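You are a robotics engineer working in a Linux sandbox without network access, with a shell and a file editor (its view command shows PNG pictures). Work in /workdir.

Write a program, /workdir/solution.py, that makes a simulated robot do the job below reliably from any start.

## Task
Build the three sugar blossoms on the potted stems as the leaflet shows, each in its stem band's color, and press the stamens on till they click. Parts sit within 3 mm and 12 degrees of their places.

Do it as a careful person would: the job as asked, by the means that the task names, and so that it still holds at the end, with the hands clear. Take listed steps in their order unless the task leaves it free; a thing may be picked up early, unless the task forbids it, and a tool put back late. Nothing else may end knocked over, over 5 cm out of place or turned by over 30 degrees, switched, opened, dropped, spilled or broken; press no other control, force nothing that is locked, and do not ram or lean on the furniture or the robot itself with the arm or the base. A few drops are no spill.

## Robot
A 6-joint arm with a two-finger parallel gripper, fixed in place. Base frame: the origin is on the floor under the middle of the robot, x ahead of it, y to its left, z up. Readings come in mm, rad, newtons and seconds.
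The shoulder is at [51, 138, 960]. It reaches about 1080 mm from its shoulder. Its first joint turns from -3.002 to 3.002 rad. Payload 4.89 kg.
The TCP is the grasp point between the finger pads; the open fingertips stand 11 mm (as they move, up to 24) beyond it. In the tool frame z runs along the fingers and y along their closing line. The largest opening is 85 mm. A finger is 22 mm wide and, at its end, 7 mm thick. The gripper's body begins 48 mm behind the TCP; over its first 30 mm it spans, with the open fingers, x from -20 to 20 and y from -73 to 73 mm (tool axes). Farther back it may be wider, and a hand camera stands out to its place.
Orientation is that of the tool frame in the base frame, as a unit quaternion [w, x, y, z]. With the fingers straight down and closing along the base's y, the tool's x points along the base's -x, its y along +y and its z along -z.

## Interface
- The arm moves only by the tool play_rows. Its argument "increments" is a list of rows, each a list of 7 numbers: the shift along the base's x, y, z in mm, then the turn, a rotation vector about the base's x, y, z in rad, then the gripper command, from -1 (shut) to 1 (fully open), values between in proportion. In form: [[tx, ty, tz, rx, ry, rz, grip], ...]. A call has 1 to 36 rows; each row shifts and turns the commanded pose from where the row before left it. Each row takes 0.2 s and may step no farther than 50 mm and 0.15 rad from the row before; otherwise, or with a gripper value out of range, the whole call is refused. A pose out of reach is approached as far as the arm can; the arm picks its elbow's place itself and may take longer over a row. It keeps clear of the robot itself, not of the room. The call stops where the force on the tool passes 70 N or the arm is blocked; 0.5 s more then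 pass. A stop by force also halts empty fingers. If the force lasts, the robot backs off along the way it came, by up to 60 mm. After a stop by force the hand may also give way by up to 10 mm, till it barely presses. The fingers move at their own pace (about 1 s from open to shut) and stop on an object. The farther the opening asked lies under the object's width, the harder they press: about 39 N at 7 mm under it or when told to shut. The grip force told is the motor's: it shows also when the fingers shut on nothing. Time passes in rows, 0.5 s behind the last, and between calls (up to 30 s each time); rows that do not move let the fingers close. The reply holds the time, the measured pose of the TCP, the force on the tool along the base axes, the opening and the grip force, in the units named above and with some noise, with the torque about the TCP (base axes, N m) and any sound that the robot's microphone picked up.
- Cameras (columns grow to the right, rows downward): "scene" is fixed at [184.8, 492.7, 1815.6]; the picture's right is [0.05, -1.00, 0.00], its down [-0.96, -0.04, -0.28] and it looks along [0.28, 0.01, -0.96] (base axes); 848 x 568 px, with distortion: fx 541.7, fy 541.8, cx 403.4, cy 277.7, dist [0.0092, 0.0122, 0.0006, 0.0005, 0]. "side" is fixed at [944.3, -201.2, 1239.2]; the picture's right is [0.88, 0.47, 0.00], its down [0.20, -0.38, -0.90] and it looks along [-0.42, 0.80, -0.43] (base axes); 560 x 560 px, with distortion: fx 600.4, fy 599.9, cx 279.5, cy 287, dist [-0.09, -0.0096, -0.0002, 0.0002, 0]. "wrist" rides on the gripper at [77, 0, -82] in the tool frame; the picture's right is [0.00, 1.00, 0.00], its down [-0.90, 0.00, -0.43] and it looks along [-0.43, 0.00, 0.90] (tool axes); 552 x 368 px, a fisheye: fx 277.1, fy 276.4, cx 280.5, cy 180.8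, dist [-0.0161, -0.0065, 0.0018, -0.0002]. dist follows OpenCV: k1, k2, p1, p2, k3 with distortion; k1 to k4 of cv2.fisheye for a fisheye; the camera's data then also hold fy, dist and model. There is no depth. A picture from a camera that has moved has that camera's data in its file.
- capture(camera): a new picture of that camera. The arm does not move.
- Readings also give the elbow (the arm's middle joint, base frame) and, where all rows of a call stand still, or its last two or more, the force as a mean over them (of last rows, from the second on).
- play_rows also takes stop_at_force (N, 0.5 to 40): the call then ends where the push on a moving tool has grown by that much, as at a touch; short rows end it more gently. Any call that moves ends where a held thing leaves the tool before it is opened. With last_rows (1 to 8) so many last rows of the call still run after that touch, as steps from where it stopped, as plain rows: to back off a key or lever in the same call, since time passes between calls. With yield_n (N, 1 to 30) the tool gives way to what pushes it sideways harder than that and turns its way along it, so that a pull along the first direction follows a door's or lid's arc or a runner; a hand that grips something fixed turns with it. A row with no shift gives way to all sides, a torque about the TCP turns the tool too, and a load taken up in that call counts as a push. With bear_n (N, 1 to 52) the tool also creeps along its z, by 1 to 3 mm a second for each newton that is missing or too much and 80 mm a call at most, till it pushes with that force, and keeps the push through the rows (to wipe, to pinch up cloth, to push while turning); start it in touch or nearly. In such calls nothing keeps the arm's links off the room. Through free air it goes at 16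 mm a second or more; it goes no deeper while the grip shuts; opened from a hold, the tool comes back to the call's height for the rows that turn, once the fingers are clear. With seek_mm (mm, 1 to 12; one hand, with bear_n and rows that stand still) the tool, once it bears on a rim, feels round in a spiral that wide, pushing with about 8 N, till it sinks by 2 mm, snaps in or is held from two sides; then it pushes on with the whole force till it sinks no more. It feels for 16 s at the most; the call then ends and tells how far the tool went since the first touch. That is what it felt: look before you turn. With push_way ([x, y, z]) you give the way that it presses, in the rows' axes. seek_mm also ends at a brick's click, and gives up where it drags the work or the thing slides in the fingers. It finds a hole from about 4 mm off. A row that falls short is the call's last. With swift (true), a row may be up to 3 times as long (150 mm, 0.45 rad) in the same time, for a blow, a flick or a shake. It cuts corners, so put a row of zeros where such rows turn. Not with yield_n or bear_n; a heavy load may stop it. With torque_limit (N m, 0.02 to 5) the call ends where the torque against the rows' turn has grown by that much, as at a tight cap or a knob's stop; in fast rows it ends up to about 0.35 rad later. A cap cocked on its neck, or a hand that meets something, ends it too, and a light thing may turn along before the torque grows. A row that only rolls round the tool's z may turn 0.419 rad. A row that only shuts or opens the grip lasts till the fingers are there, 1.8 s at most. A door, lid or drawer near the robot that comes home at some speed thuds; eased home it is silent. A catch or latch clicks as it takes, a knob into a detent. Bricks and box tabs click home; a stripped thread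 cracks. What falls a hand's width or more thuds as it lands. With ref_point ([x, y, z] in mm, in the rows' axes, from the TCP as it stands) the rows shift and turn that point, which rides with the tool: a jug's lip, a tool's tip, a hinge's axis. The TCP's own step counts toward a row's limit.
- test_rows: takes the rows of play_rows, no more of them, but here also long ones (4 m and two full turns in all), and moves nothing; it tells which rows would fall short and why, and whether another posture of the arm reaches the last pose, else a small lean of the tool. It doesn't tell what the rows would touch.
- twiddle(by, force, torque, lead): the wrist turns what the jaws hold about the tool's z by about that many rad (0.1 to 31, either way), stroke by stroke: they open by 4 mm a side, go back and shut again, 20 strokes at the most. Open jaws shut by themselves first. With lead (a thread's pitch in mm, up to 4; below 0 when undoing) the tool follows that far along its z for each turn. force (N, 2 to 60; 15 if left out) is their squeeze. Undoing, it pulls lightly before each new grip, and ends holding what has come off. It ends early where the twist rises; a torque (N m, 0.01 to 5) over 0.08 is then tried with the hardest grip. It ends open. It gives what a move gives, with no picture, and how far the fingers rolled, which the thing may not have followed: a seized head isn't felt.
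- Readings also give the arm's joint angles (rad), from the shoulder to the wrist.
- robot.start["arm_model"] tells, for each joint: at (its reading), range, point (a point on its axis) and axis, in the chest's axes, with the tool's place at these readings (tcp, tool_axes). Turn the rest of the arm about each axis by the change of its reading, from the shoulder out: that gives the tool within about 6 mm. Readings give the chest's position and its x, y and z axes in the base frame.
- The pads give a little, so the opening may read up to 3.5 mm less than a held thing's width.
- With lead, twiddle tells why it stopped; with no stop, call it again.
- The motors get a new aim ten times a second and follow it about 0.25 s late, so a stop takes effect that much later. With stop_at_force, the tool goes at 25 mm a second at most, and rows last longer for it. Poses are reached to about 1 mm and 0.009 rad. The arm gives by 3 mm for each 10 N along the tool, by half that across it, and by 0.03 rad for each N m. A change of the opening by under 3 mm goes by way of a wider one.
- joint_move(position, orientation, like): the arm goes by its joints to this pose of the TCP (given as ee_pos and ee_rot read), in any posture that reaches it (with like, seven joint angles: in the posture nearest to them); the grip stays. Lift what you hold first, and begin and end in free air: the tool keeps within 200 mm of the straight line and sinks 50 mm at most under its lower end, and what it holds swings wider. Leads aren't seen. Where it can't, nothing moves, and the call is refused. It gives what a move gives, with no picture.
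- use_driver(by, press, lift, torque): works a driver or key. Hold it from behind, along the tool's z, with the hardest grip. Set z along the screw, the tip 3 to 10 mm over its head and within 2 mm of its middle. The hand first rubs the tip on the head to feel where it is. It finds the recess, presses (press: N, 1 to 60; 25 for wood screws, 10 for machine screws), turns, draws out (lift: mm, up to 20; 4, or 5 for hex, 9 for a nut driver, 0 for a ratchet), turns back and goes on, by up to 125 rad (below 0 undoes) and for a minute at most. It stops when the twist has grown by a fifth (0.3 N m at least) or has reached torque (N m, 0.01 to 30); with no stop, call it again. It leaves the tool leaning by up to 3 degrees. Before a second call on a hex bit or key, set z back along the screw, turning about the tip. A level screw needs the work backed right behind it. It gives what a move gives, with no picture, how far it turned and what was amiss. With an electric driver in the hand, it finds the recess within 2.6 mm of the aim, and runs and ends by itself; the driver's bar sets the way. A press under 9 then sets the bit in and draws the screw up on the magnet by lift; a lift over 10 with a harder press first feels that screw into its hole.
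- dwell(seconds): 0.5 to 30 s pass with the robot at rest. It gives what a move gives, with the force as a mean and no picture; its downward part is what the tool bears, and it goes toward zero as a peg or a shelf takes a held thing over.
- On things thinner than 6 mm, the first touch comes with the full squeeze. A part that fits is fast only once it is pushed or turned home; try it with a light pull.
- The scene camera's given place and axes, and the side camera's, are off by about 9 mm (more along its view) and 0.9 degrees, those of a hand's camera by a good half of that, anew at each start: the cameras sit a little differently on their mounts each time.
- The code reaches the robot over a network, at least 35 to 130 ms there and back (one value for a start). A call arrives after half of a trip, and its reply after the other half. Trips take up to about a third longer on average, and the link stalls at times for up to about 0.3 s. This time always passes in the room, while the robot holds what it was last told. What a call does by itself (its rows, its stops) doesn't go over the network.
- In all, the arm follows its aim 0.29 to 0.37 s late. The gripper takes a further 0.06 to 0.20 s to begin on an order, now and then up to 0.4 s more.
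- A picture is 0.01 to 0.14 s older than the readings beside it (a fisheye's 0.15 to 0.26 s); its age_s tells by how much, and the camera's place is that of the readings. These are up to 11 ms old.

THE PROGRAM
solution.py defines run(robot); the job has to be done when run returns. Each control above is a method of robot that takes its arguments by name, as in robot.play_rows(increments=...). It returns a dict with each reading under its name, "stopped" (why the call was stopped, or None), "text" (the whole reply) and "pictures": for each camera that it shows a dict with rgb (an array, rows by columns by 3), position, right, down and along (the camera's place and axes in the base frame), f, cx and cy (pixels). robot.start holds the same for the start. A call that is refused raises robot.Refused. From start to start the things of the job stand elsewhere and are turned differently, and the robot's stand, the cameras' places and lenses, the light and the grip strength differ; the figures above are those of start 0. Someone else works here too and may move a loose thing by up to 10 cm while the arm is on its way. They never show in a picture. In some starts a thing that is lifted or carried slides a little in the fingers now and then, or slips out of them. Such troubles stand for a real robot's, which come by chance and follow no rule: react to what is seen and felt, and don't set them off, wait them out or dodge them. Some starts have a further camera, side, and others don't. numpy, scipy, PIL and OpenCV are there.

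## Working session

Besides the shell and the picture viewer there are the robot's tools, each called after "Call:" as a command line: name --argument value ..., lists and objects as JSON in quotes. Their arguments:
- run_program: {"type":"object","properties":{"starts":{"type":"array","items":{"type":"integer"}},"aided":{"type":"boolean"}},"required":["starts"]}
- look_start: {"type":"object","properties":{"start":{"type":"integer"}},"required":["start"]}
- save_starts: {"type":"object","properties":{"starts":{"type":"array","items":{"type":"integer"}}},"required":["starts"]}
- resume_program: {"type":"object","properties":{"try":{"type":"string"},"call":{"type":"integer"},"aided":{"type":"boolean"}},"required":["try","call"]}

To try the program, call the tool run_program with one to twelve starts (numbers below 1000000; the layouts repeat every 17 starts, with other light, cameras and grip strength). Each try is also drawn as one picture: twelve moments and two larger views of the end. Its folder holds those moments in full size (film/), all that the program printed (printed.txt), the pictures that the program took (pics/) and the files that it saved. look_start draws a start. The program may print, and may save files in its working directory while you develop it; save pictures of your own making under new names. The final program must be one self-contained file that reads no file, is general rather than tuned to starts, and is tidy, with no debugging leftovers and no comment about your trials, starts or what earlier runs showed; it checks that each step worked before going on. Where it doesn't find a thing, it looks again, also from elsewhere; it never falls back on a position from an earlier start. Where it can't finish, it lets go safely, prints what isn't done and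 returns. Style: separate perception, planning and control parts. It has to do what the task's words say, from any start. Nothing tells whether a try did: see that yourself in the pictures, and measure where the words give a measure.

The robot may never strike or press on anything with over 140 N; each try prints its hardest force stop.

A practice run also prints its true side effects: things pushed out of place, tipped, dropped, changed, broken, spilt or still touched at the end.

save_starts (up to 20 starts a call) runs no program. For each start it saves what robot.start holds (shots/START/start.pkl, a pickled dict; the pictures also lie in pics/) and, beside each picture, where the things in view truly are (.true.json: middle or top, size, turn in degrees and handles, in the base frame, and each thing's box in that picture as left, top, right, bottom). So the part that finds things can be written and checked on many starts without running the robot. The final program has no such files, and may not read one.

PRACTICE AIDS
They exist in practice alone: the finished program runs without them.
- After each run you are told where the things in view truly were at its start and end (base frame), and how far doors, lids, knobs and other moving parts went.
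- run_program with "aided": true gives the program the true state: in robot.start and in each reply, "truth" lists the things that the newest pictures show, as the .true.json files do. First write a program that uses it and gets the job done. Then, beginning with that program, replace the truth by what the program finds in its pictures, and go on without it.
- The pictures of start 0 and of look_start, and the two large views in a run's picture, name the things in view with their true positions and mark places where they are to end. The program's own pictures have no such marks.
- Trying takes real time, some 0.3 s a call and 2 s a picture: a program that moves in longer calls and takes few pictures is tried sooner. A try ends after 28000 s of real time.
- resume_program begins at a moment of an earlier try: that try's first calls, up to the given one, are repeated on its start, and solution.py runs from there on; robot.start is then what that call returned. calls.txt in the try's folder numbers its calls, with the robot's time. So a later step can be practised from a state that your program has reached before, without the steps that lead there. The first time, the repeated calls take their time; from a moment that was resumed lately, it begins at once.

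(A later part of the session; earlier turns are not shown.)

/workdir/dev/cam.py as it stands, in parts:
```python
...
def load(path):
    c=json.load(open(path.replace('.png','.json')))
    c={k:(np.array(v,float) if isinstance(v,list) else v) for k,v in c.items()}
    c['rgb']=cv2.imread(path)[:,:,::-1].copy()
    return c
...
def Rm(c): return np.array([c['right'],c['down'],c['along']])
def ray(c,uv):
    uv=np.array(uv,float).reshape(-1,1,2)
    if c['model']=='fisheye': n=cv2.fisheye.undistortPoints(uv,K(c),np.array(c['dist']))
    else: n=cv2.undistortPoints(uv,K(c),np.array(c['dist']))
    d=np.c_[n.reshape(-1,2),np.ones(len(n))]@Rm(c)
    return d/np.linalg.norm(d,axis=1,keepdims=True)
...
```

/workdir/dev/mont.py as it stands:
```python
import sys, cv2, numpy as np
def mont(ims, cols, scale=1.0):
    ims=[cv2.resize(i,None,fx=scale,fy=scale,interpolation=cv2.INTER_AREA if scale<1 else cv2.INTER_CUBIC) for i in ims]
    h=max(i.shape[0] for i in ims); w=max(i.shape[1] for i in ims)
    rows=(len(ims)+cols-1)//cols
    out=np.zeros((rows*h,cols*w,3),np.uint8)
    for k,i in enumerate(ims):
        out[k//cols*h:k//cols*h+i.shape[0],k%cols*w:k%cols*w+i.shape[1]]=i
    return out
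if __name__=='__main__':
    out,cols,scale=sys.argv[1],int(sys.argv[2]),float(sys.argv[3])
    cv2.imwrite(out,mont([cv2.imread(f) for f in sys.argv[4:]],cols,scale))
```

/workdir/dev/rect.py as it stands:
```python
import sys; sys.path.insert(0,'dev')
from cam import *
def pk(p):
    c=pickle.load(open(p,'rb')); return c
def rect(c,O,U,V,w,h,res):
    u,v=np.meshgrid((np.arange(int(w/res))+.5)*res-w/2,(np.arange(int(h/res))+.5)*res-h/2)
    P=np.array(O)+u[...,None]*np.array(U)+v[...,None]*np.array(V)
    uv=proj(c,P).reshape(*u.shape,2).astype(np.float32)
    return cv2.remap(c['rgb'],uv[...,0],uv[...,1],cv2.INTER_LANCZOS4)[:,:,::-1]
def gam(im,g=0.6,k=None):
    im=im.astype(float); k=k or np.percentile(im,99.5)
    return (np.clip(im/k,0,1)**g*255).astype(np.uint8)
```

View /workdir/dev/m1.png

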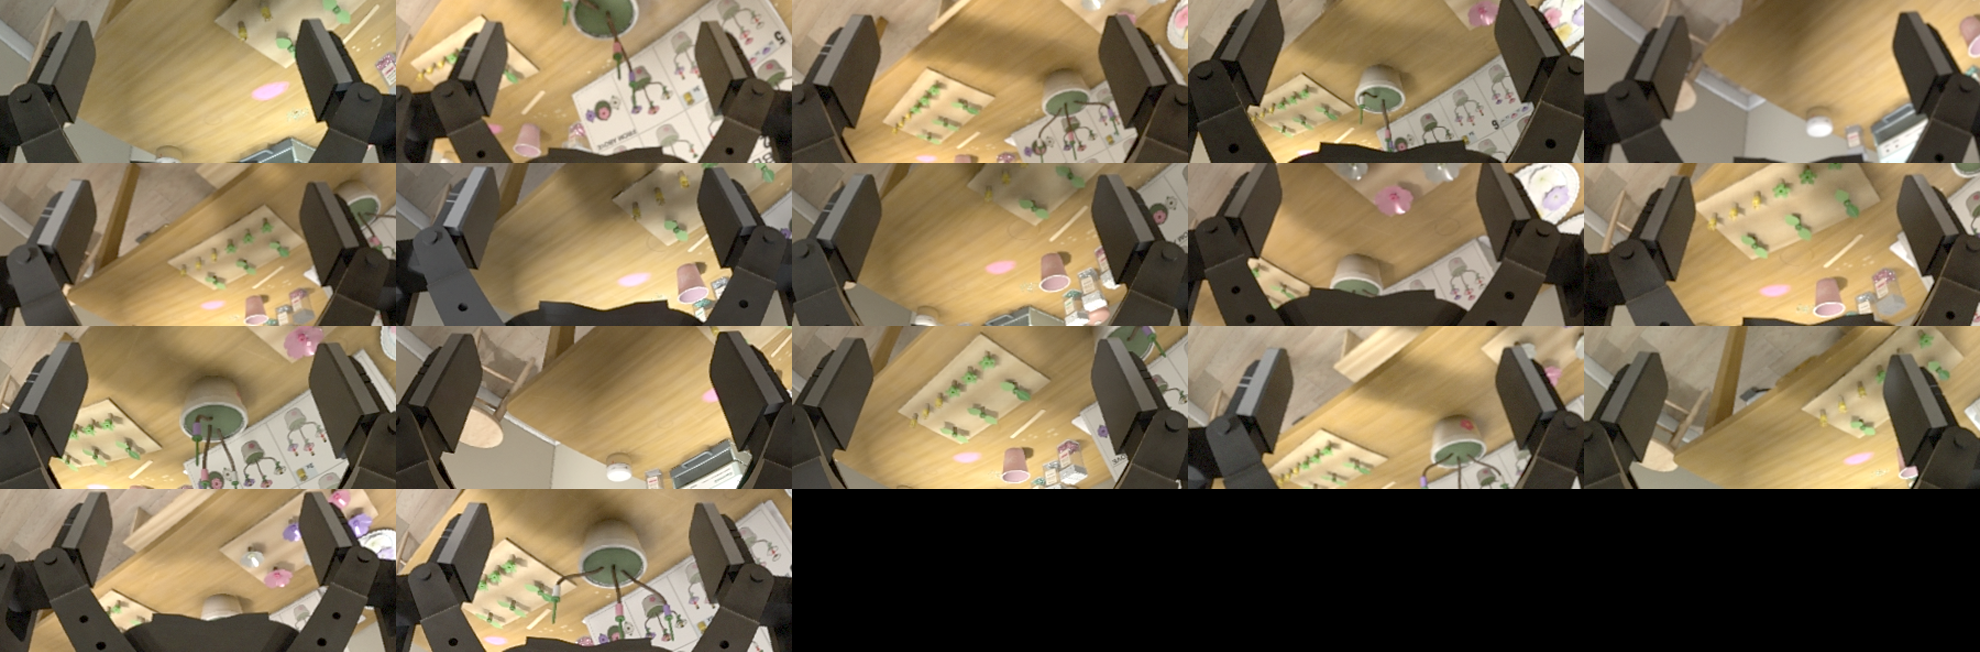

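```bash
cd /workdir; cat > dev/base.py <<'E'
import numpy as np, cv2, pickle, time
from scipy.spatial.transform import Rotation as Rot
DOWN=np.diag([-1.,1,-1])
CAM=np.array([77.,0,-82])
SKIP=('time_s','ee_pos','ee_rot','wrist_force','moment','grip_width','gripper_force','joint angles','elbow','chest position','chest axes',"joints allow a turn about the tool's z of")
def ori(yaw,pitch=0.0):
    return Rot.from_euler('ZY',[yaw,-pitch],degrees=True).as_matrix()@DOWN
def quat(q): return Rot.from_quat([q[1],q[2],q[3],q[0]]).as_matrix()
class Arm:
    def __init__(s,robot):
        s.r=robot; s.last=robot.start; s.grip=1.0 if robot.start['grip_width']>80 else -1; s.cp=s.p; s.cR=s.R
    @property
    def p(s): return np.array(s.last['ee_pos'],float)
    @property
    def R(s): return quat(s.last['ee_rot'])
    def show(s):
        l=s.last
        print('t%.1f'%l['time_s'],l['ee_pos'],'err',(s.p-s.cp).round(1),(Rot.from_matrix(s.R@s.cR.T).as_rotvec()*1000).round(),'F',l['wrist_force'],'M',l['moment'],'w',l['grip_width'],l['gripper_force'],l['stopped'] or '',[x for x in l['text'].split('\n') if x.split(':')[0] not in SKIP] or '')
    def play(s,rows,**k):
        s.last=s.r.play_rows(increments=[[float(x) for x in r] for r in rows],**k)
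        for r in rows:
            s.cp=s.cp+r[:3]; s.cR=Rot.from_rotvec(r[3:6]).as_matrix()@s.cR
        s.show()
        return s.last
    def go(s,p,R=None,step=40,turn=0.13,meas=True,**k):
        if meas: s.cp,s.cR=s.p,s.R
        R=s.cR if R is None else R
        d=np.array(p,float)-s.cp; rv=Rot.from_matrix(R@s.cR.T).as_rotvec()
        n=int(max(1,np.ceil(np.linalg.norm(d)/step),np.ceil(np.linalg.norm(rv)/turn)))
        rows=[[*(d/n),*(rv/n),s.grip]]*n
        for i in range(0,n,36): s.play(rows[i:i+36],**k)
        return s.last
    def setgrip(s,g,n=1):
        s.grip=g; return s.play([[0,0,0,0,0,0,g]]*n)
    def shot(s,name,cam='wrist'):
        s.last=s.r.dwell(seconds=0.5)
        c=s.r.capture(camera=cam)
        pic=dict(c['pictures'][cam]); pic['tcp']=s.p; pic['R']=s.R; pic['width']=s.last['grip_width']; pic['truth']=c.get('truth'); pic['q']=s.last.get('joint angles')
        pickle.dump(pic,open(name+'.pkl','wb')); cv2.imwrite(name+'.png',pic['rgb'][:,:,::-1])
        return pic
    def look(s,target,dist,yaw,pitch,up=0):
        R=ori(yaw,pitch); along=R@np.array([-0.43,0,0.903])
        return np.array(target)-along*dist-R@CAM,R
E
cat dev/base.py > solution.py; cat >> solution.py <<'E'
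def run(robot):
    a=Arm(robot)
    a.go([550,565,1060],ori(45),meas=False)
    print('--- commanded tracking')
    for d in [(0,0,0),(20,0,0),(-20,0,0),(0,20,0),(0,-20,0),(0,0,-20),(0,0,20),(1,0,0),(1,0,0),(1,0,0),(-1,0,0),(-1,0,0),(0,.5,0),(0,.5,0),(0,-.5,0),(0,-.5,0),(0,0,-1),(0,0,-1),(0,0,-1),(0,0,0),(0,0,0),(0,0,0)]:
        print(d,end=' '); a.play([[*d,0,0,0,1]])
    for k in range(3): a.last=robot.dwell(seconds=1); a.show()
    print('--- slow down'); 
    for k in range(4): a.play([[0,0,-2,0,0,0,1]]*5)
    print('--- stop force');
    for k in range(3): a.play([[0,0,-2,0,0,0,1]]*4,stop_at_force=3)
    print('--- grip')
    for g in [0,-0.5,-0.6,-0.7,-0.75,-1,-0.7,1]:
        print(g,end=' '); a.setgrip(g)
        if g in(-0.7,-1,0): a.shot('g%d'%(g*100))
    k=0
    for yaw,pi,d in [(45,0,190),(135,0,190),(-45,0,190),(90,20,200),(0,20,200),(45,45,200)]:
        p,R=a.look([555,562,915],d,yaw,pi)
        a.go([*p[:2],1030],R); a.go(p,R); a.shot('pot%d'%k); k+=1
        a.go([*p[:2],1030])
    k=0
    for t,yaw,pi,d in [([526,495,915],-10,50,95),([526,495,915],100,50,95)]:
        p,R=a.look(t,d,yaw,pi)
        a.go([*p[:2],1030],R); a.go(p,R); a.shot('stem%d'%k); k+=1
        a.go([*p[:2],1030])
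    for n,t,yaw,pi,d in [('cs',[698,305,785],49,35,120),('lp',[753,369,778],100,30,125),('sm',[262,740,782],45,35,120),('lg',[256,864,782],20,35,120)]:
        p,R=a.look(t,d,yaw,pi)
        a.go([*p[:2],1030],R); a.go(p,R); a.shot(n)
        a.go([*p[:2],1030])
E
```

```text
(no output)
```

Call:
run_program --starts '[0]'

```text
start 0: the program ran to its end; ended at 137 s after 109 calls; force stops 0; side effects: none; picture: runs/004_start0/film.png
truly, at the start (base frame, mm): potted stems middle [557.0, 562.0, 851.0], turned -114.0 degrees; leaf pair middle [684.0, 427.0, 778.0], turned -41.0 degrees; calyx middle [613.0, 379.0, 781.0], turned -41.0 degrees; large petal ring middle [321.0, 802.0, 782.0], turned -44.0 degrees; small petal ring middle [327.0, 678.0, 782.0], turned -44.0 degrees; leaf pair middle [753.0, 369.0, 778.0], turned -41.0 degrees; calyx middle [648.0, 350.0, 781.0], turned -41.0 degrees; large petal ring middle [386.0, 740.0, 782.0], turned -44.0 degrees; small petal ring middle [197.0, 802.0, 782.0], turned -44.0 degrees; leaf pair middle [821.0, 310.0, 778.0], turned -41.0 degrees; calyx middle [682.0, 321.0, 781.0], turned -41.0 degrees; large petal ring middle [256.0, 864.0, 782.0], turned -44.0 degrees; small petal ring middle [262.0, 740.0, 782.0], turned -44.0 degrees; stamen middle [715.0, 290.0, 784.0], turned 139.0 degrees; stamen middle [749.0, 261.0, 784.0], turned 139.0 degrees; stamen middle [783.0, 232.0, 784.0], turned 139.0 degrees
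truly, at the end (base frame, mm): potted stems middle [557.0, 562.0, 851.0], turned -114.0 degrees; leaf pair middle [684.0, 427.0, 778.0], turned -41.0 degrees; calyx middle [613.0, 379.0, 781.0], turned -41.0 degrees; large petal ring middle [321.0, 802.0, 782.0], turned -44.0 degrees; small petal ring middle [327.0, 678.0, 782.0], turned -44.0 degrees; leaf pair middle [753.0, 369.0, 778.0], turned -41.0 degrees; calyx middle [648.0, 350.0, 781.0], turned -41.0 degrees; large petal ring middle [386.0, 740.0, 782.0], turned -44.0 degrees; small petal ring middle [197.0, 802.0, 782.0], turned -44.0 degrees; leaf pair middle [821.0, 310.0, 778.0], turned -41.0 degrees; calyx middle [682.0, 321.0, 781.0], turned -41.0 degrees; large petal ring middle [256.0, 864.0, 782.0], turned -44.0 degrees; small petal ring middle [262.0, 740.0, 782.0], turned -44.0 degrees; stamen middle [715.0, 290.0, 784.0], turned 139.0 degrees; stamen middle [749.0, 261.0, 784.0], turned 139.0 degrees; stamen middle [783.0, 232.0, 784.0], turned 139.0 degrees
 [0.01, 0.01, 0.0] w 85.2 0.0  
t89.8 [500.8, 507.2, 1030.2] err [-0.4 -1.   0.2] [-4. -3.  3.] F [0.4, 0.5, -0.6] M [-0.01, 0.0, -0.01] w 85.2 0.0  
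t90.9 [501.7, 510.6, 979.0] err [0.5 2.4 0.6] [4. 2. 3.] F [0.6, 0.1, -0.7] M [0.05, -0.03, 0.0] w 85.2 0.1  
t93.2 [501.7, 507.2, 1029.1] err [ 0.5 -1.  -0.9] [2. 1. 1.] F [0.7, 0.9, 0.3] M [0.0, -0.01, -0.02] w 85.2 0.0  
t95.5 [544.6, 490.8, 1030.2] err [-1.4 -0.7  0.2] [-1. -2. -3.] F [-0.5, 0.8, 0.2] M [0.0, -0.03, 0.02] w 85.2 0.0  
t97.0 [545.9, 490.9, 944.8] err [-0.1 -0.6 -0.3] [-2.  7. -1.] F [-0.2, 0.0, -0.9] M [-0.02, -0.02, 0.0] w 85.2 0.2  
t99.5 [545.7, 492.1, 1029.1] err [-0.3  0.6 -0.9] [-2.  3.  1.] F [-0.3, 0.7, -0.4] M [0.0, -0.02, -0.01] w 85.2 0.0  
t103.3 [523.5, 515.1, 1031.4] err [1.  0.1 1.4] [ 0.  7. -1.] F [0.0, -0.6, -0.2] M [0.02, -0.01, 0.04] w 85.2 0.0  
t104.6 [522.8, 515.1, 944.7] err [ 0.3  0.1 -0.4] [-0. -2.  1.] F [-1.1, 0.9, 0.2] M [0.0, -0.02, -0.02] w 85.2 0.1  
t107.1 [522.7, 516.1, 1028.7] err [ 0.2  1.1 -1.3] [-1.  1. -1.] F [-1.1, 0.9, 0.1] M [-0.06, -0.03, 0.02] w 85.2 0.1  
t109.4 [701.4, 307.4, 1032.8] err [-0.3 -1.9  2.8] [7. 4. 4.] F [-1.3, -0.3, 0.3] M [-0.03, 0.01, -0.01] w 85.2 0.0  
t111.3 [704.2, 308.3, 820.4] err [ 2.5 -1.  -0.8] [-3. -9. -3.] F [1.1, -0.5, 0.2] M [0.0, -0.01, 0.02] w 85.2 0.1  
t114.4 [701.4, 311.0, 1031.3] err [-0.3  1.7  1.3] [-1.  2.  0.] F [0.4, 0.6, -0.6] M [-0.02, -0.02, 0.0] w 85.2 0.2  
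t116.5 [751.8, 372.1, 1027.4] err [-0.4 -1.5 -2.6] [-1. -1.  3.] F [-0.6, -0.5, -0.1] M [0.0, -0.01, 0.02] w 85.2 0.0  
t118.4 [752.0, 374.2, 819.3] err [-0.2  0.6  2.9] [ 3.  6. -4.] F [-0.5, 0.8, 1.0] M [0.03, 0.03, -0.02] w 85.2 0.1  
t121.5 [749.0, 373.1, 1026.2] err [-3.2 -0.5 -3.8] [1. 1. 0.] F [0.1, 0.3, -0.1] M [-0.03, -0.01, -0.01] w 85.2 0.1  
t125.4 [267.3, 744.6, 1032.7] err [1.3 0.6 2.7] [-2. -5. -2.] F [-0.2, 0.3, 1.0] M [-0.02, -0.04, 0.0] w 85.2 0.1  
t127.3 [268.4, 742.8, 816.0] err [ 2.4 -1.2 -2.2] [-2.  4. -0.] F [0.5, -0.6, 0.2] M [-0.01, 0.03, -0.01] w 85.2 0.1  
t130.4 [265.7, 744.8, 1029.3] err [-0.3  0.8 -0.7] [0. 0. 0.] F [-0.5, 0.6, 0.1] M [-0.02, -0.01, -0.03] w 85.2 0.0  
t131.9 [260.4, 866.0, 1029.8] err [-0.9  0.1 -0.2] [-4. -4. -1.] F [-0.5, 0.1, 0.0] M [-0.03, 0.0, 0.01] w 85.2 0.1  
t133.8 [260.4, 864.9, 819.4] err [-0.9 -1.   1.2] [ 8.  4. -1.] F [-1.0, 0.0, -0.4] M [0.04, 0.0, 0.03] w 85.2 0.1  
t136.9 [260.5, 866.8, 1029.3] err [-0.8  0.9 -0.7] [-1.  2.  2.] F [-0.6, 0.0, -0.5] M [0.02, -0.02, 0.0] w 85.2 0.1
```

```bash
cd /workdir; head -46 runs/004_start0/printed.txt | cut -c1-200; python3 - <<'E'
import sys; sys.path.insert(0,'dev')
from rect import *
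from mont import mont
R='runs/004_start0/'
cv2.imwrite('dev/m2.png',mont([gam(cv2.imread(R+n+'.png'),0.7)[60:290,110:440] for n in ['stem0','stem1','cs','lp','sm','lg']],2,3))
E
```

```text
t3.0 [550.2, 565.2, 1058.7] err [ 0.2  0.2 -1.3] [-1. -3.  3.] F [-0.5, 0.3, -0.2] M [0.04, 0.0, -0.03] w 85.2 0.1  
--- commanded tracking
(0, 0, 0) t3.9 [550.1, 565.4, 1058.6] err [ 0.1  0.4 -1.4] [ 3. -3.  0.] F [0.4, -0.1, -0.6] M [-0.02, -0.01, -0.01] w 85.2 0.1  ['mean force: [-0.06, -0.11, -0.03]']
(20, 0, 0) t4.8 [570.0, 565.4, 1059.3] err [-0.   0.4 -0.7] [ 1. -2.  3.] F [0.5, -0.2, -0.3] M [0.02, 0.02, 0.0] w 85.2 0.2  
(-20, 0, 0) t5.7 [550.3, 565.2, 1059.4] err [ 0.3  0.2 -0.6] [ 2. -4.  2.] F [-0.7, -0.2, -0.3] M [-0.03, 0.03, 0.0] w 85.2 0.0  
(0, 20, 0) t6.6 [550.4, 585.0, 1058.2] err [ 0.4 -0.  -1.8] [ 1. -2.  2.] F [-0.4, 0.3, -0.5] M [-0.06, 0.02, 0.03] w 85.2 0.1  
(0, -20, 0) t7.5 [552.3, 566.1, 1058.8] err [ 2.3  1.1 -1.2] [ 3. -3.  2.] F [-0.4, 0.6, 0.5] M [0.02, -0.03, -0.02] w 85.2 0.0  
(0, 0, -20) t8.4 [550.3, 565.1, 1038.8] err [ 0.3  0.1 -1.2] [ 1. -2.  2.] F [0.1, -0.7, 0.1] M [-0.01, 0.01, -0.02] w 85.2 0.0  
(0, 0, 20) t9.3 [549.4, 565.0, 1059.3] err [-0.6 -0.  -0.7] [ 3. -3.  2.] F [-0.1, -0.4, 0.3] M [-0.01, -0.01, 0.01] w 85.2 0.1  
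(1, 0, 0) t10.2 [550.5, 564.9, 1058.9] err [-0.5 -0.1 -1.1] [ 3. -3.  2.] F [0.3, 0.2, 1.0] M [0.0, 0.01, 0.02] w 85.2 0.1  
(1, 0, 0) t11.1 [551.7, 565.1, 1060.2] err [-0.3  0.1  0.2] [ 3. -3.  2.] F [0.5, 0.8, -0.4] M [0.02, -0.03, -0.06] w 85.2 0.1  
(1, 0, 0) t12.0 [552.6, 564.9, 1059.3] err [-0.4 -0.1 -0.7] [ 3. -3.  2.] F [-0.4, 0.9, 0.5] M [-0.01, -0.01, -0.04] w 85.2 0.0  
(-1, 0, 0) t12.9 [551.7, 565.0, 1059.4] err [-0.3 -0.  -0.6] [ 3. -3.  2.] F [-0.2, -0.4, 0.7] M [0.01, 0.01, -0.01] w 85.2 0.1  
(-1, 0, 0) t13.8 [550.7, 564.9, 1059.2] err [-0.3 -0.1 -0.8] [ 3. -3.  2.] F [-0.2, -0.3, 0.4] M [-0.01, -0.01, 0.03] w 85.2 0.1  
(0, 0.5, 0) t14.7 [550.7, 564.9, 1059.2] err [-0.3 -0.6 -0.8] [ 3. -3.  2.] F [0.3, 0.4, 0.4] M [-0.02, 0.02, -0.06] w 85.2 0.1  
(0, 0.5, 0) t15.6 [550.6, 566.0, 1060.4] err [-0.4 -0.   0.4] [ 3. -3.  2.] F [0.2, 0.2, 0.0] M [-0.01, 0.02, 0.0] w 85.2 0.0  
(0, -0.5, 0) t16.5 [550.6, 564.9, 1060.2] err [-0.4 -0.6  0.2] [ 3. -3.  2.] F [-0.9, 0.6, 0.5] M [0.02, -0.01, -0.05] w 85.2 0.0  
(0, -0.5, 0) t17.4 [550.6, 564.9, 1059.0] err [-0.4 -0.1 -1. ] [ 3. -3.  2.] F [-1.1, -0.8, -0.3] M [0.0, -0.01, 0.01] w 85.2 0.0  
(0, 0, -1) t18.2 [550.6, 564.9, 1059.1] err [-0.4 -0.1  0.1] [ 3. -3.  2.] F [-0.5, -0.8, -0.3] M [-0.03, -0.01, -0.04] w 85.2 0.1  
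(0, 0, -1) t19.1 [550.5, 564.8, 1058.2] err [-0.5 -0.2  0.2] [ 3. -3.  2.] F [0.3, 0.0, -0.3] M [-0.02, 0.0, 0.0] w 85.2 0.1  
(0, 0, -1) t20.0 [550.6, 565.2, 1057.2] err [-0.4  0.2  0.2] [ 3. -3.  2.] F [0.0, 0.8, -0.6] M [-0.03, 0.01, 0.02] w 85.2 0.0  
(0, 0, 0) t20.9 [550.6, 565.2, 1057.3] err [-0.4  0.2  0.3] [ 3. -3.  2.] F [1.0, -0.2, -0.5] M [0.01, 0.02, 0.02] w 85.2 0.0  ['mean force: [0.54, 0.21, 0.17]']
(0, 0, 0) t21.8 [550.6, 565.2, 1057.3] err [-0.4  0.2  0.3] [ 3. -3.  2.] F [1.2, 0.0, 0.6] M [-0.02, 0.04, -0.01] w 85.2 0.1  ['mean force: [0.02, -0.2, 0.01]']
(0, 0, 0) t22.7 [550.6, 565.2, 1057.3] err [-0.4  0.2  0.3] [ 3. -3.  2.] F [-0.3, -0.7, 0.2] M [-0.01, -0.01, 0.01] w 85.2 0.1  ['mean force: [-0.08, 0.0, 0.13]']
t24.3 [550.6, 565.2, 1057.3] err [-0.4  0.2  0.3] [ 3. -3.  2.] F [-0.3, -0.1, -0.4] M [0.03, 0.0, -0.01] w 85.2 0.0  ['mean force: [0.01, 0.08, -0.04]']
t25.9 [550.6, 565.2, 1057.3] err [-0.4  0.2  0.3] [ 3. -3.  2.] F [0.2, -0.8, 0.2] M [0.02, 0.02, 0.0] w 85.2 0.1  ['mean force: [0.0, 0.09, -0.15]']
t27.7 [550.6, 565.2, 1057.3] err [-0.4  0.2  0.3] [ 3. -3.  2.] F [0.1, 0.6, 0.2] M [0.02, -0.01, 0.02] w 85.2 0.0  ['mean force: [0.1, 0.1, 0.05]']
--- slow down
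t29.4 [550.1, 564.9, 1047.1] err [-0.9 -0.1  0.1] [ 3. -3.  2.] F [-1.0, 0.5, -0.2] M [-0.01, -0.01, 0.03] w 85.2 0.0  
t31.1 [550.1, 565.0, 1036.7] err [-0.9 -0.  -0.3] [ 3. -3.  2.] F [0.5, -0.1, 0.0] M [0.0, -0.01, -0.01] w 85.2 0.1  
t32.8 [551.0, 564.8, 1026.5] err [-0.  -0.2 -0.5] [ 3. -3.  2.] F [-0.5, 0.3, -0.1] M [0.0, 0.0, 0.0] w 85.2 0.0  
t34.5 [550.1, 565.7, 1016.2] err [-0.9  0.7 -0.8] [ 3. -3.  2.] F [0.3, 0.3, 0.5] M [0.03, 0.02, 0.01] w 85.2 0.0  
--- stop force
t36.0 [550.6, 565.7, 1008.7] err [-0.4  0.7 -0.3] [ 3. -3.  2.] F [0.4, 0.0, -0.8] M [0.0, -0.04, -0.02] w 85.2 0.1  
t37.5 [550.8, 564.7, 1001.3] err [-0.2 -0.3  0.3] [ 3. -3.  2.] F [-0.2, 1.3, 0.4] M [0.01, -0.02, -0.02] w 85.2 0.0  
t39.0 [550.7, 564.7, 992.2] err [-0.3 -0.3 -0.8] [ 1. -2.  2.] F [-0.4, 0.0, -0.5] M [0.01, -0.02, 0.01] w 85.2 0.0  
--- grip
0 t40.5 [550.7, 564.7, 992.2] err [-0.3 -0.3 -0.8] [ 3. -3.  2.] F [0.5, -0.1, -0.2] M [-0.01, -0.02, 0.02] w 42.8 0.1  ['mean force: [0.03, -0.07, -0.22]']
-0.5 t43.0 [550.7, 564.7, 992.3] err [-0.3 -0.3 -0.7] [ 3. -3.  2.] F [0.1, -0.4, -0.3] M [0.03, 0.0, -0.01] w 21.0 0.0  ['mean force: [0.06, -0.06, 0.0]']
-0.6 t44.5 [550.7, 564.7, 992.2] err [-0.3 -0.3 -0.8] [ 3. -3.  2.] F [0.2, 0.0, 0.1] M [-0.01, 0.01, -0.02] w 16.9 0.1  ['mean force: [-0.24, 0.0, -0.03]']
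-0.7 t45.6 [550.7, 564.7, 992.3] err [-0.3 -0.3 -0.7] [ 3. -3.  2.] F [0.2, -0.1, 0.6] M [-0.05, 0.02, 0.0] w 12.7 0.1  ['mean force: [0.14, -0.51, 0.1]']
-0.75 t48.3 [550.7, 564.7, 992.2] err [-0.3 -0.3 -0.8] [ 3. -3.  2.] F [-0.1, 0.4, 0.4] M [0.01, -0.01, 0.0] w 10.4 0.0  ['mean force: [-0.18, -0.24, -0.01]']
-1 t49.4 [550.7, 564.7, 992.2] err [-0.3 -0.3 -0.8] [ 3. -3.  2.] F [0.1, 0.8, 0.0] M [0.01, -0.03, -0.02] w 0.0 28.8  ['mean force: [-0.06, 0.15, 0.26]']
-0.7 t51.9 [550.7, 564.7, 992.2] err [-0.3 -0.3 -0.8] [ 3. -3.  2.] F [0.0, 0.2, 0.1] M [0.0, 0.01, 0.02] w 12.7 0.0  ['mean force: [-0.12, 0.09, -0.25]']
1 t55.0 [550.7, 564.7, 992.2] err [-0.3 -0.3 -0.8] [ 3. -3.  2.] F [0.4, 0.5, 0.7] M [0.01, 0.0, 0.0] w 85.2 0.0  ['mean force: [-0.21, 0.17, 0.08]']
t56.0 [551.6, 559.4, 1030.9] err [-0.1  0.7  0.9] [-5.  2. -1.] F [0.3, -0.2, 0.1] M [-0.01, -0.02, 0.0] w 85.2 0.1  
```

View /workdir/dev/m2.png

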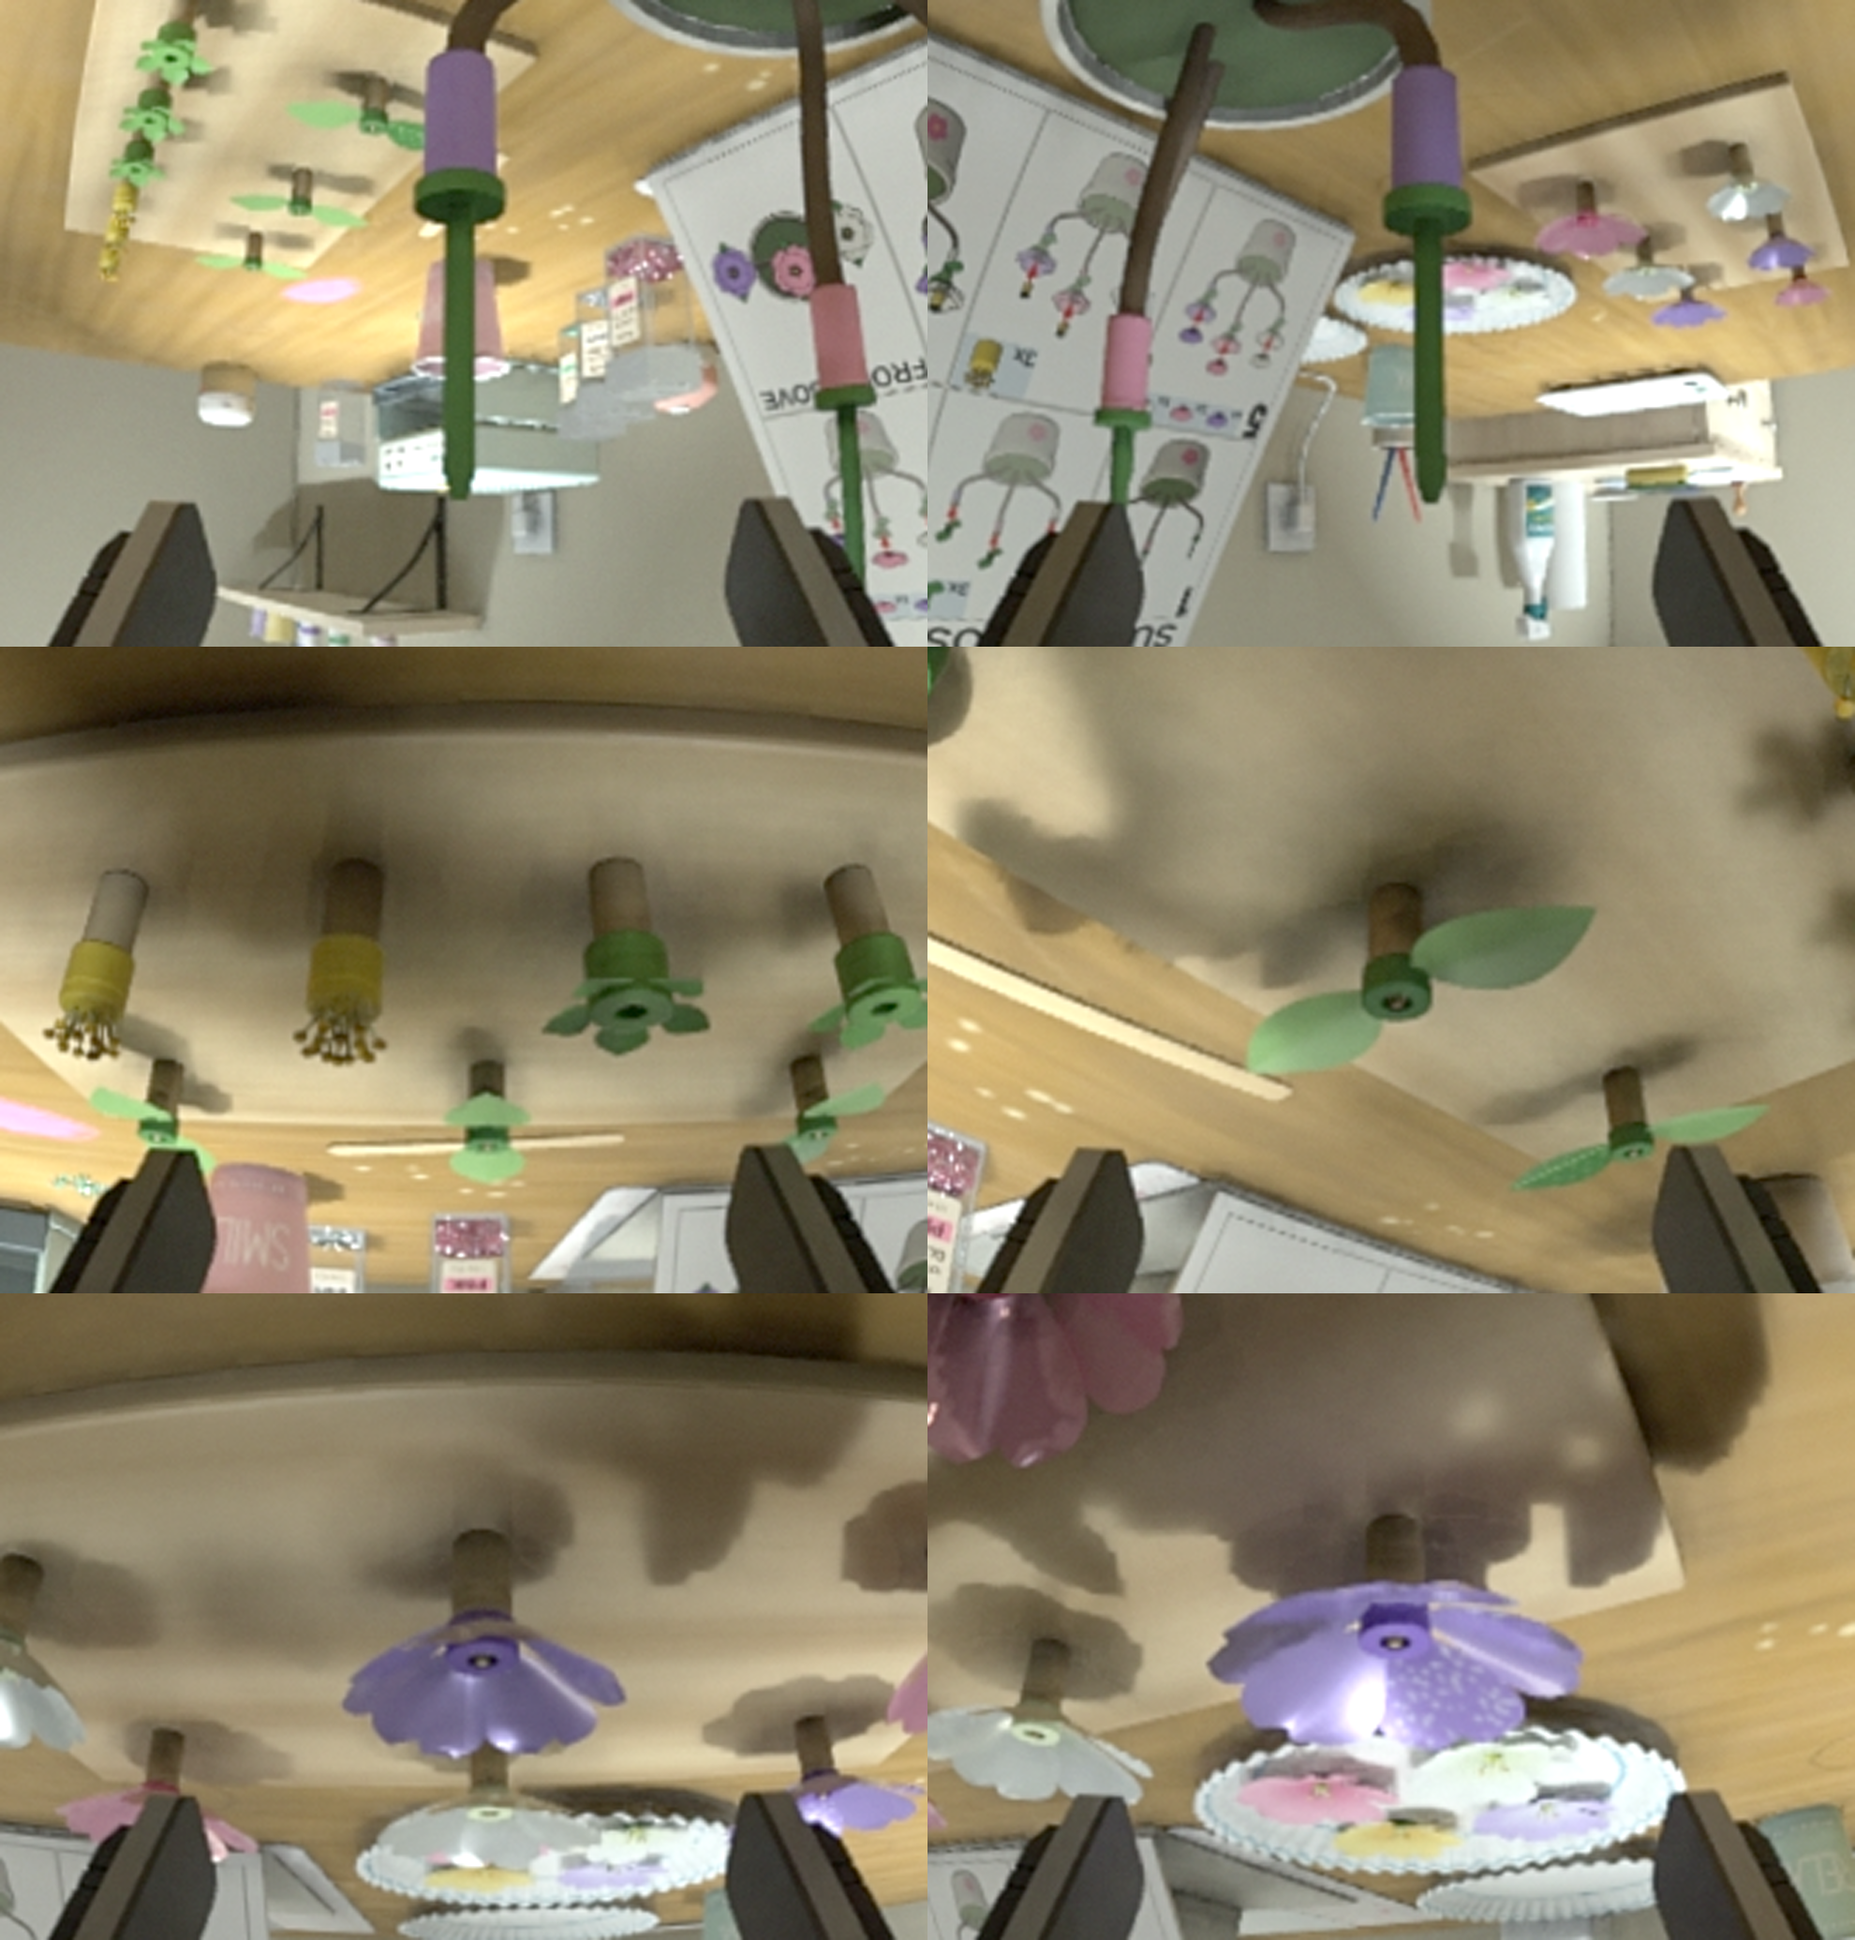

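```bash
cd /workdir; cat > dev/calib.py <<'E'
import sys; sys.path.insert(0,'dev')
from rect import *
from scipy.spatial.transform import Rotation as Rot
from scipy.optimize import least_squares
import itertools,time
np.set_printoptions(precision=3,suppress=True,linewidth=200)
def fix(c,x):
    c=dict(c); R=Rm(c); 
    u,_,vt=np.linalg.svd(R); R=u@vt
    c['position']=c['position']+R.T@x[:3]
    R2=Rot.from_rotvec(x[3:6]).as_matrix().T@R
    c['right'],c['down'],c['along']=R2
    return c
def local(c,uv):
    c=dict(c); c['right'],c['down'],c['along']=np.eye(3); return ray(c,uv)
def feats(c):
    g=cv2.cvtColor(c['rgb'],cv2.COLOR_RGB2GRAY).astype(np.float32)
    g=np.log(g+8); g=g-cv2.GaussianBlur(g,(0,0),12); g=np.clip(128+g*170,0,255).astype(np.uint8)
    m=np.zeros(g.shape,np.uint8); cv2.circle(m,(280,181),265,255,-1); m[225:,:205]=0; m[225:,350:]=0; m[330:]=0
    k,d=cv2.SIFT_create(1500,contrastThreshold=0.02,enable_precise_upscale=True).detectAndCompute(g,m)
    d=np.sqrt(d/d.sum(1,keepdims=True))
    return np.array([p.pt for p in k]),d
def calib(cs,verbose=True):
    F=[feats(c) for c in cs]; bf=cv2.BFMatcher()
    M=[]
    for i,j in itertools.combinations(range(len(cs)),2):
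        m=[a for a,b in bf.knnMatch(F[i][1],F[j][1],k=2) if a.distance<0.75*b.distance]
        if not m: continue
        M.append((i,j,local(cs[i],F[i][0][[a.queryIdx for a in m]]),local(cs[j],F[j][0][[a.trainIdx for a in m]])))
    def res(x,M):
        C=[fix(c,x) for c in cs]; out=[]
        for i,j,a,b in M:
            a=a@Rm(C[i]); b=b@Rm(C[j]); t=C[j]['position']-C[i]['position']; t=t/np.linalg.norm(t)
            na=np.cross(t,a); nb=np.cross(t,b)
            out.append(277*np.sum(na*b,1)/np.sqrt(np.sum(na**2,1)+np.sum(nb**2,1)))
        return out
    x=np.zeros(6)
    for th,fs in [(15,2),(3,0.5),(1.2,0.3)]:
        M2=[(i,j,a[abs(r)<th],b[abs(r)<th]) for (i,j,a,b),r in zip(M,res(x,M))]
        s=least_squares(lambda x:np.concatenate(res(x,M2)),x,loss='cauchy',f_scale=fs,x_scale=[1,1,1,.003,.003,.003]); x=s.x
    r=s.fun; cov=np.linalg.inv(s.jac.T@s.jac)*np.mean(r**2)
    if verbose:
        print('x',x[:3],x[3:]*1000,'sd',np.sqrt(np.diag(cov))*[1,1,1,1e3,1e3,1e3],'n',len(r),'med',np.median(abs(r)))
        print([(i,j,len(r),round(float(np.median(r)),2)) for (i,j,a,b),r in zip(M2,res(x,M2)) if len(r)>15])
    return x
if __name__=='__main__':
    R='runs/004_start0/'
    t=time.time()
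    x=calib([pk(R+n+'.pkl') for n in ['pot0','pot1','pot2','pot3','pot4','pot5','g0']]); print(time.time()-t)
    x=calib([pk(R+n+'.pkl') for n in ['pot0','pot1','pot2','pot3','pot4','pot5','g0','stem0','stem1','cs','lp','sm','lg']])
    np.save('dev/x0.npy',x)
    import glob
    x=calib([pk(f) for f in sorted(glob.glob('runs/003_start0/*.pkl'))])
E
python3 dev/calib.py
```

```text
x [ 1.748 -3.09  -2.83 ] [0.214 4.836 8.475] sd [0.174 0.135 1.47  0.352 0.501 0.46 ] n 1324 med 0.1603643777061607
[(0, 1, 79, -0.0), (0, 2, 74, -0.05), (0, 3, 51, 0.04), (0, 4, 57, -0.14), (0, 5, 16, -0.0), (0, 6, 261, -0.03), (1, 2, 50, 0.02), (1, 3, 70, 0.05), (1, 4, 38, -0.12), (1, 5, 22, 0.08), (1, 6, 49, 0.04), (2, 3, 53, 0.02), (2, 4, 69, 0.01), (2, 5, 30, 0.08), (2, 6, 59, 0.05), (3, 4, 79, -0.07), (3, 5, 88, 0.05), (3, 6, 42, -0.08), (4, 5, 95, 0.02), (4, 6, 26, -0.05), (5, 6, 16, 0.05)]
0.7338428497314453
x [ 1.86  -2.866 -1.616] [0.231 4.904 7.433] sd [0.138 0.103 0.107 0.28  0.377 0.184] n 2046 med 0.1655961718851841
[(0, 1, 79, -0.03), (0, 2, 74, -0.08), (0, 3, 51, 0.06), (0, 4, 57, -0.1), (0, 5, 16, 0.09), (0, 6, 261, -0.03), (0, 7, 23, -0.06), (0, 8, 49, 0.0), (1, 2, 50, -0.03), (1, 3, 70, 0.11), (1, 4, 38, -0.12), (1, 5, 22, 0.18), (1, 6, 49, 0.03), (1, 7, 38, -0.04), (1, 8, 56, -0.06), (2, 3, 53, 0.01), (2, 4, 69, -0.07), (2, 5, 30, 0.03), (2, 6, 58, -0.0), (2, 7, 31, 0.03), (2, 8, 49, -0.08), (3, 4, 79, -0.02), (3, 5, 88, 0.11), (3, 6, 42, -0.05), (3, 7, 37, -0.04), (3, 8, 85, -0.16), (4, 5, 95, 0.06), (4, 6, 26, -0.02), (4, 7, 42, 0.08), (4, 8, 61, 0.11), (4, 10, 20, 0.14), (5, 6, 17, 0.11), (5, 7, 32, -0.01), (5, 8, 53, 0.17), (6, 8, 28, -0.21), (7, 8, 43, 0.1)]
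x [ 8.017 -2.588 -1.241] [-1.579  4.145  7.551] sd [6.316 0.292 0.124 0.443 0.373 0.171] n 2268 med 0.21912470714667553
[(2, 16, 22, -0.07), (4, 5, 77, -0.02), (4, 6, 16, 0.16), (4, 7, 17, 0.29), (4, 11, 70, -0.12), (5, 6, 79, -0.2), (5, 7, 24, -0.24), (5, 10, 30, -0.13), (5, 11, 37, 0.09), (5, 14, 20, -0.05), (5, 15, 19, -0.03), (6, 7, 99, -0.09), (6, 8, 18, -0.03), (6, 9, 90, 0.21), (6, 10, 173, -0.11), (6, 14, 22, -0.05), (6, 15, 29, -0.16), (7, 8, 77, 0.07), (7, 9, 167, 0.09), (7, 10, 97, -0.18), (8, 9, 154, -0.13), (8, 10, 92, 0.0), (9, 10, 227, 0.11), (9, 14, 21, 0.09), (10, 14, 50, 0.1), (10, 15, 32, 0.04), (11, 14, 16, 0.01), (14, 15, 252, 0.06)]
```

```bash
cd /workdir; cat > dev/meas.py <<'E'
import sys; sys.path.insert(0,'dev')
from calib import *
from mont import mont
x0=np.load('dev/x0.npy')
def C(n,run='004_start0',x=x0): return fix(pk(f'runs/{run}/{n}.pkl'),x)
def grid(im,res,step=5):
    h,w=im.shape[:2]; im=im.copy(); o=im.copy()
    for k in range(-30,31):
        col=(0,0,255) if k==0 else (255,255,0)
        X=int(round(w/2+k*step/res-.5));Y=int(round(h/2+k*step/res-.5))
        cv2.line(o,(X,0),(X,h),col,1); cv2.line(o,(0,Y),(w,Y),col,1)
    return cv2.addWeighted(im,.65,o,.35,0)
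def side(c,P,w,h,res):
    P=np.array(P,float); d=P-c['position']; d[2]=0; d/=np.linalg.norm(d)
    return grid(gam(rect(c,P,[d[1],-d[0],0],[0,0,-1],w,h,res),0.7),res)
def top(c,P,yaw,w,h,res):
    a=np.radians(yaw)
    return grid(gam(rect(c,P,[np.cos(a),np.sin(a),0],[np.sin(a),-np.cos(a),0],w,h,res),0.7),res)
E
python3 - <<'E'
import sys; sys.path.insert(0,'dev')
from meas import *
s=1980/1876/3
def px(u,v,k): return np.array([110+(u-938*(k%2))*s-.33,60+(v-653.7*(k//2))*s-.33])
A,B=C('stem0'),C('stem1')
tip=tri([(A,px(464,503,0)),(B,px(1448,507,1))]); col=tri([(A,px(465,205,0)),(B,px(1444,220,1))])
print(tip,col)
P=np.r_[(tip+col)[:2]/2,900]
cv2.imwrite('dev/m1.png',mont([side(A,P,30,80,.08),side(B,P,30,80,.08)],2))
cv2.imwrite('dev/m2.png',mont([gam(cv2.imread('runs/004_start0/'+n+'.png'),0.7) for n in ['pot0','pot1','pot2','pot3','pot4','pot5','g0','g-70','g-100']],3,1.2))
E
```

```text
[521.372 494.727 930.908] [521.468 494.689 894.091]
```

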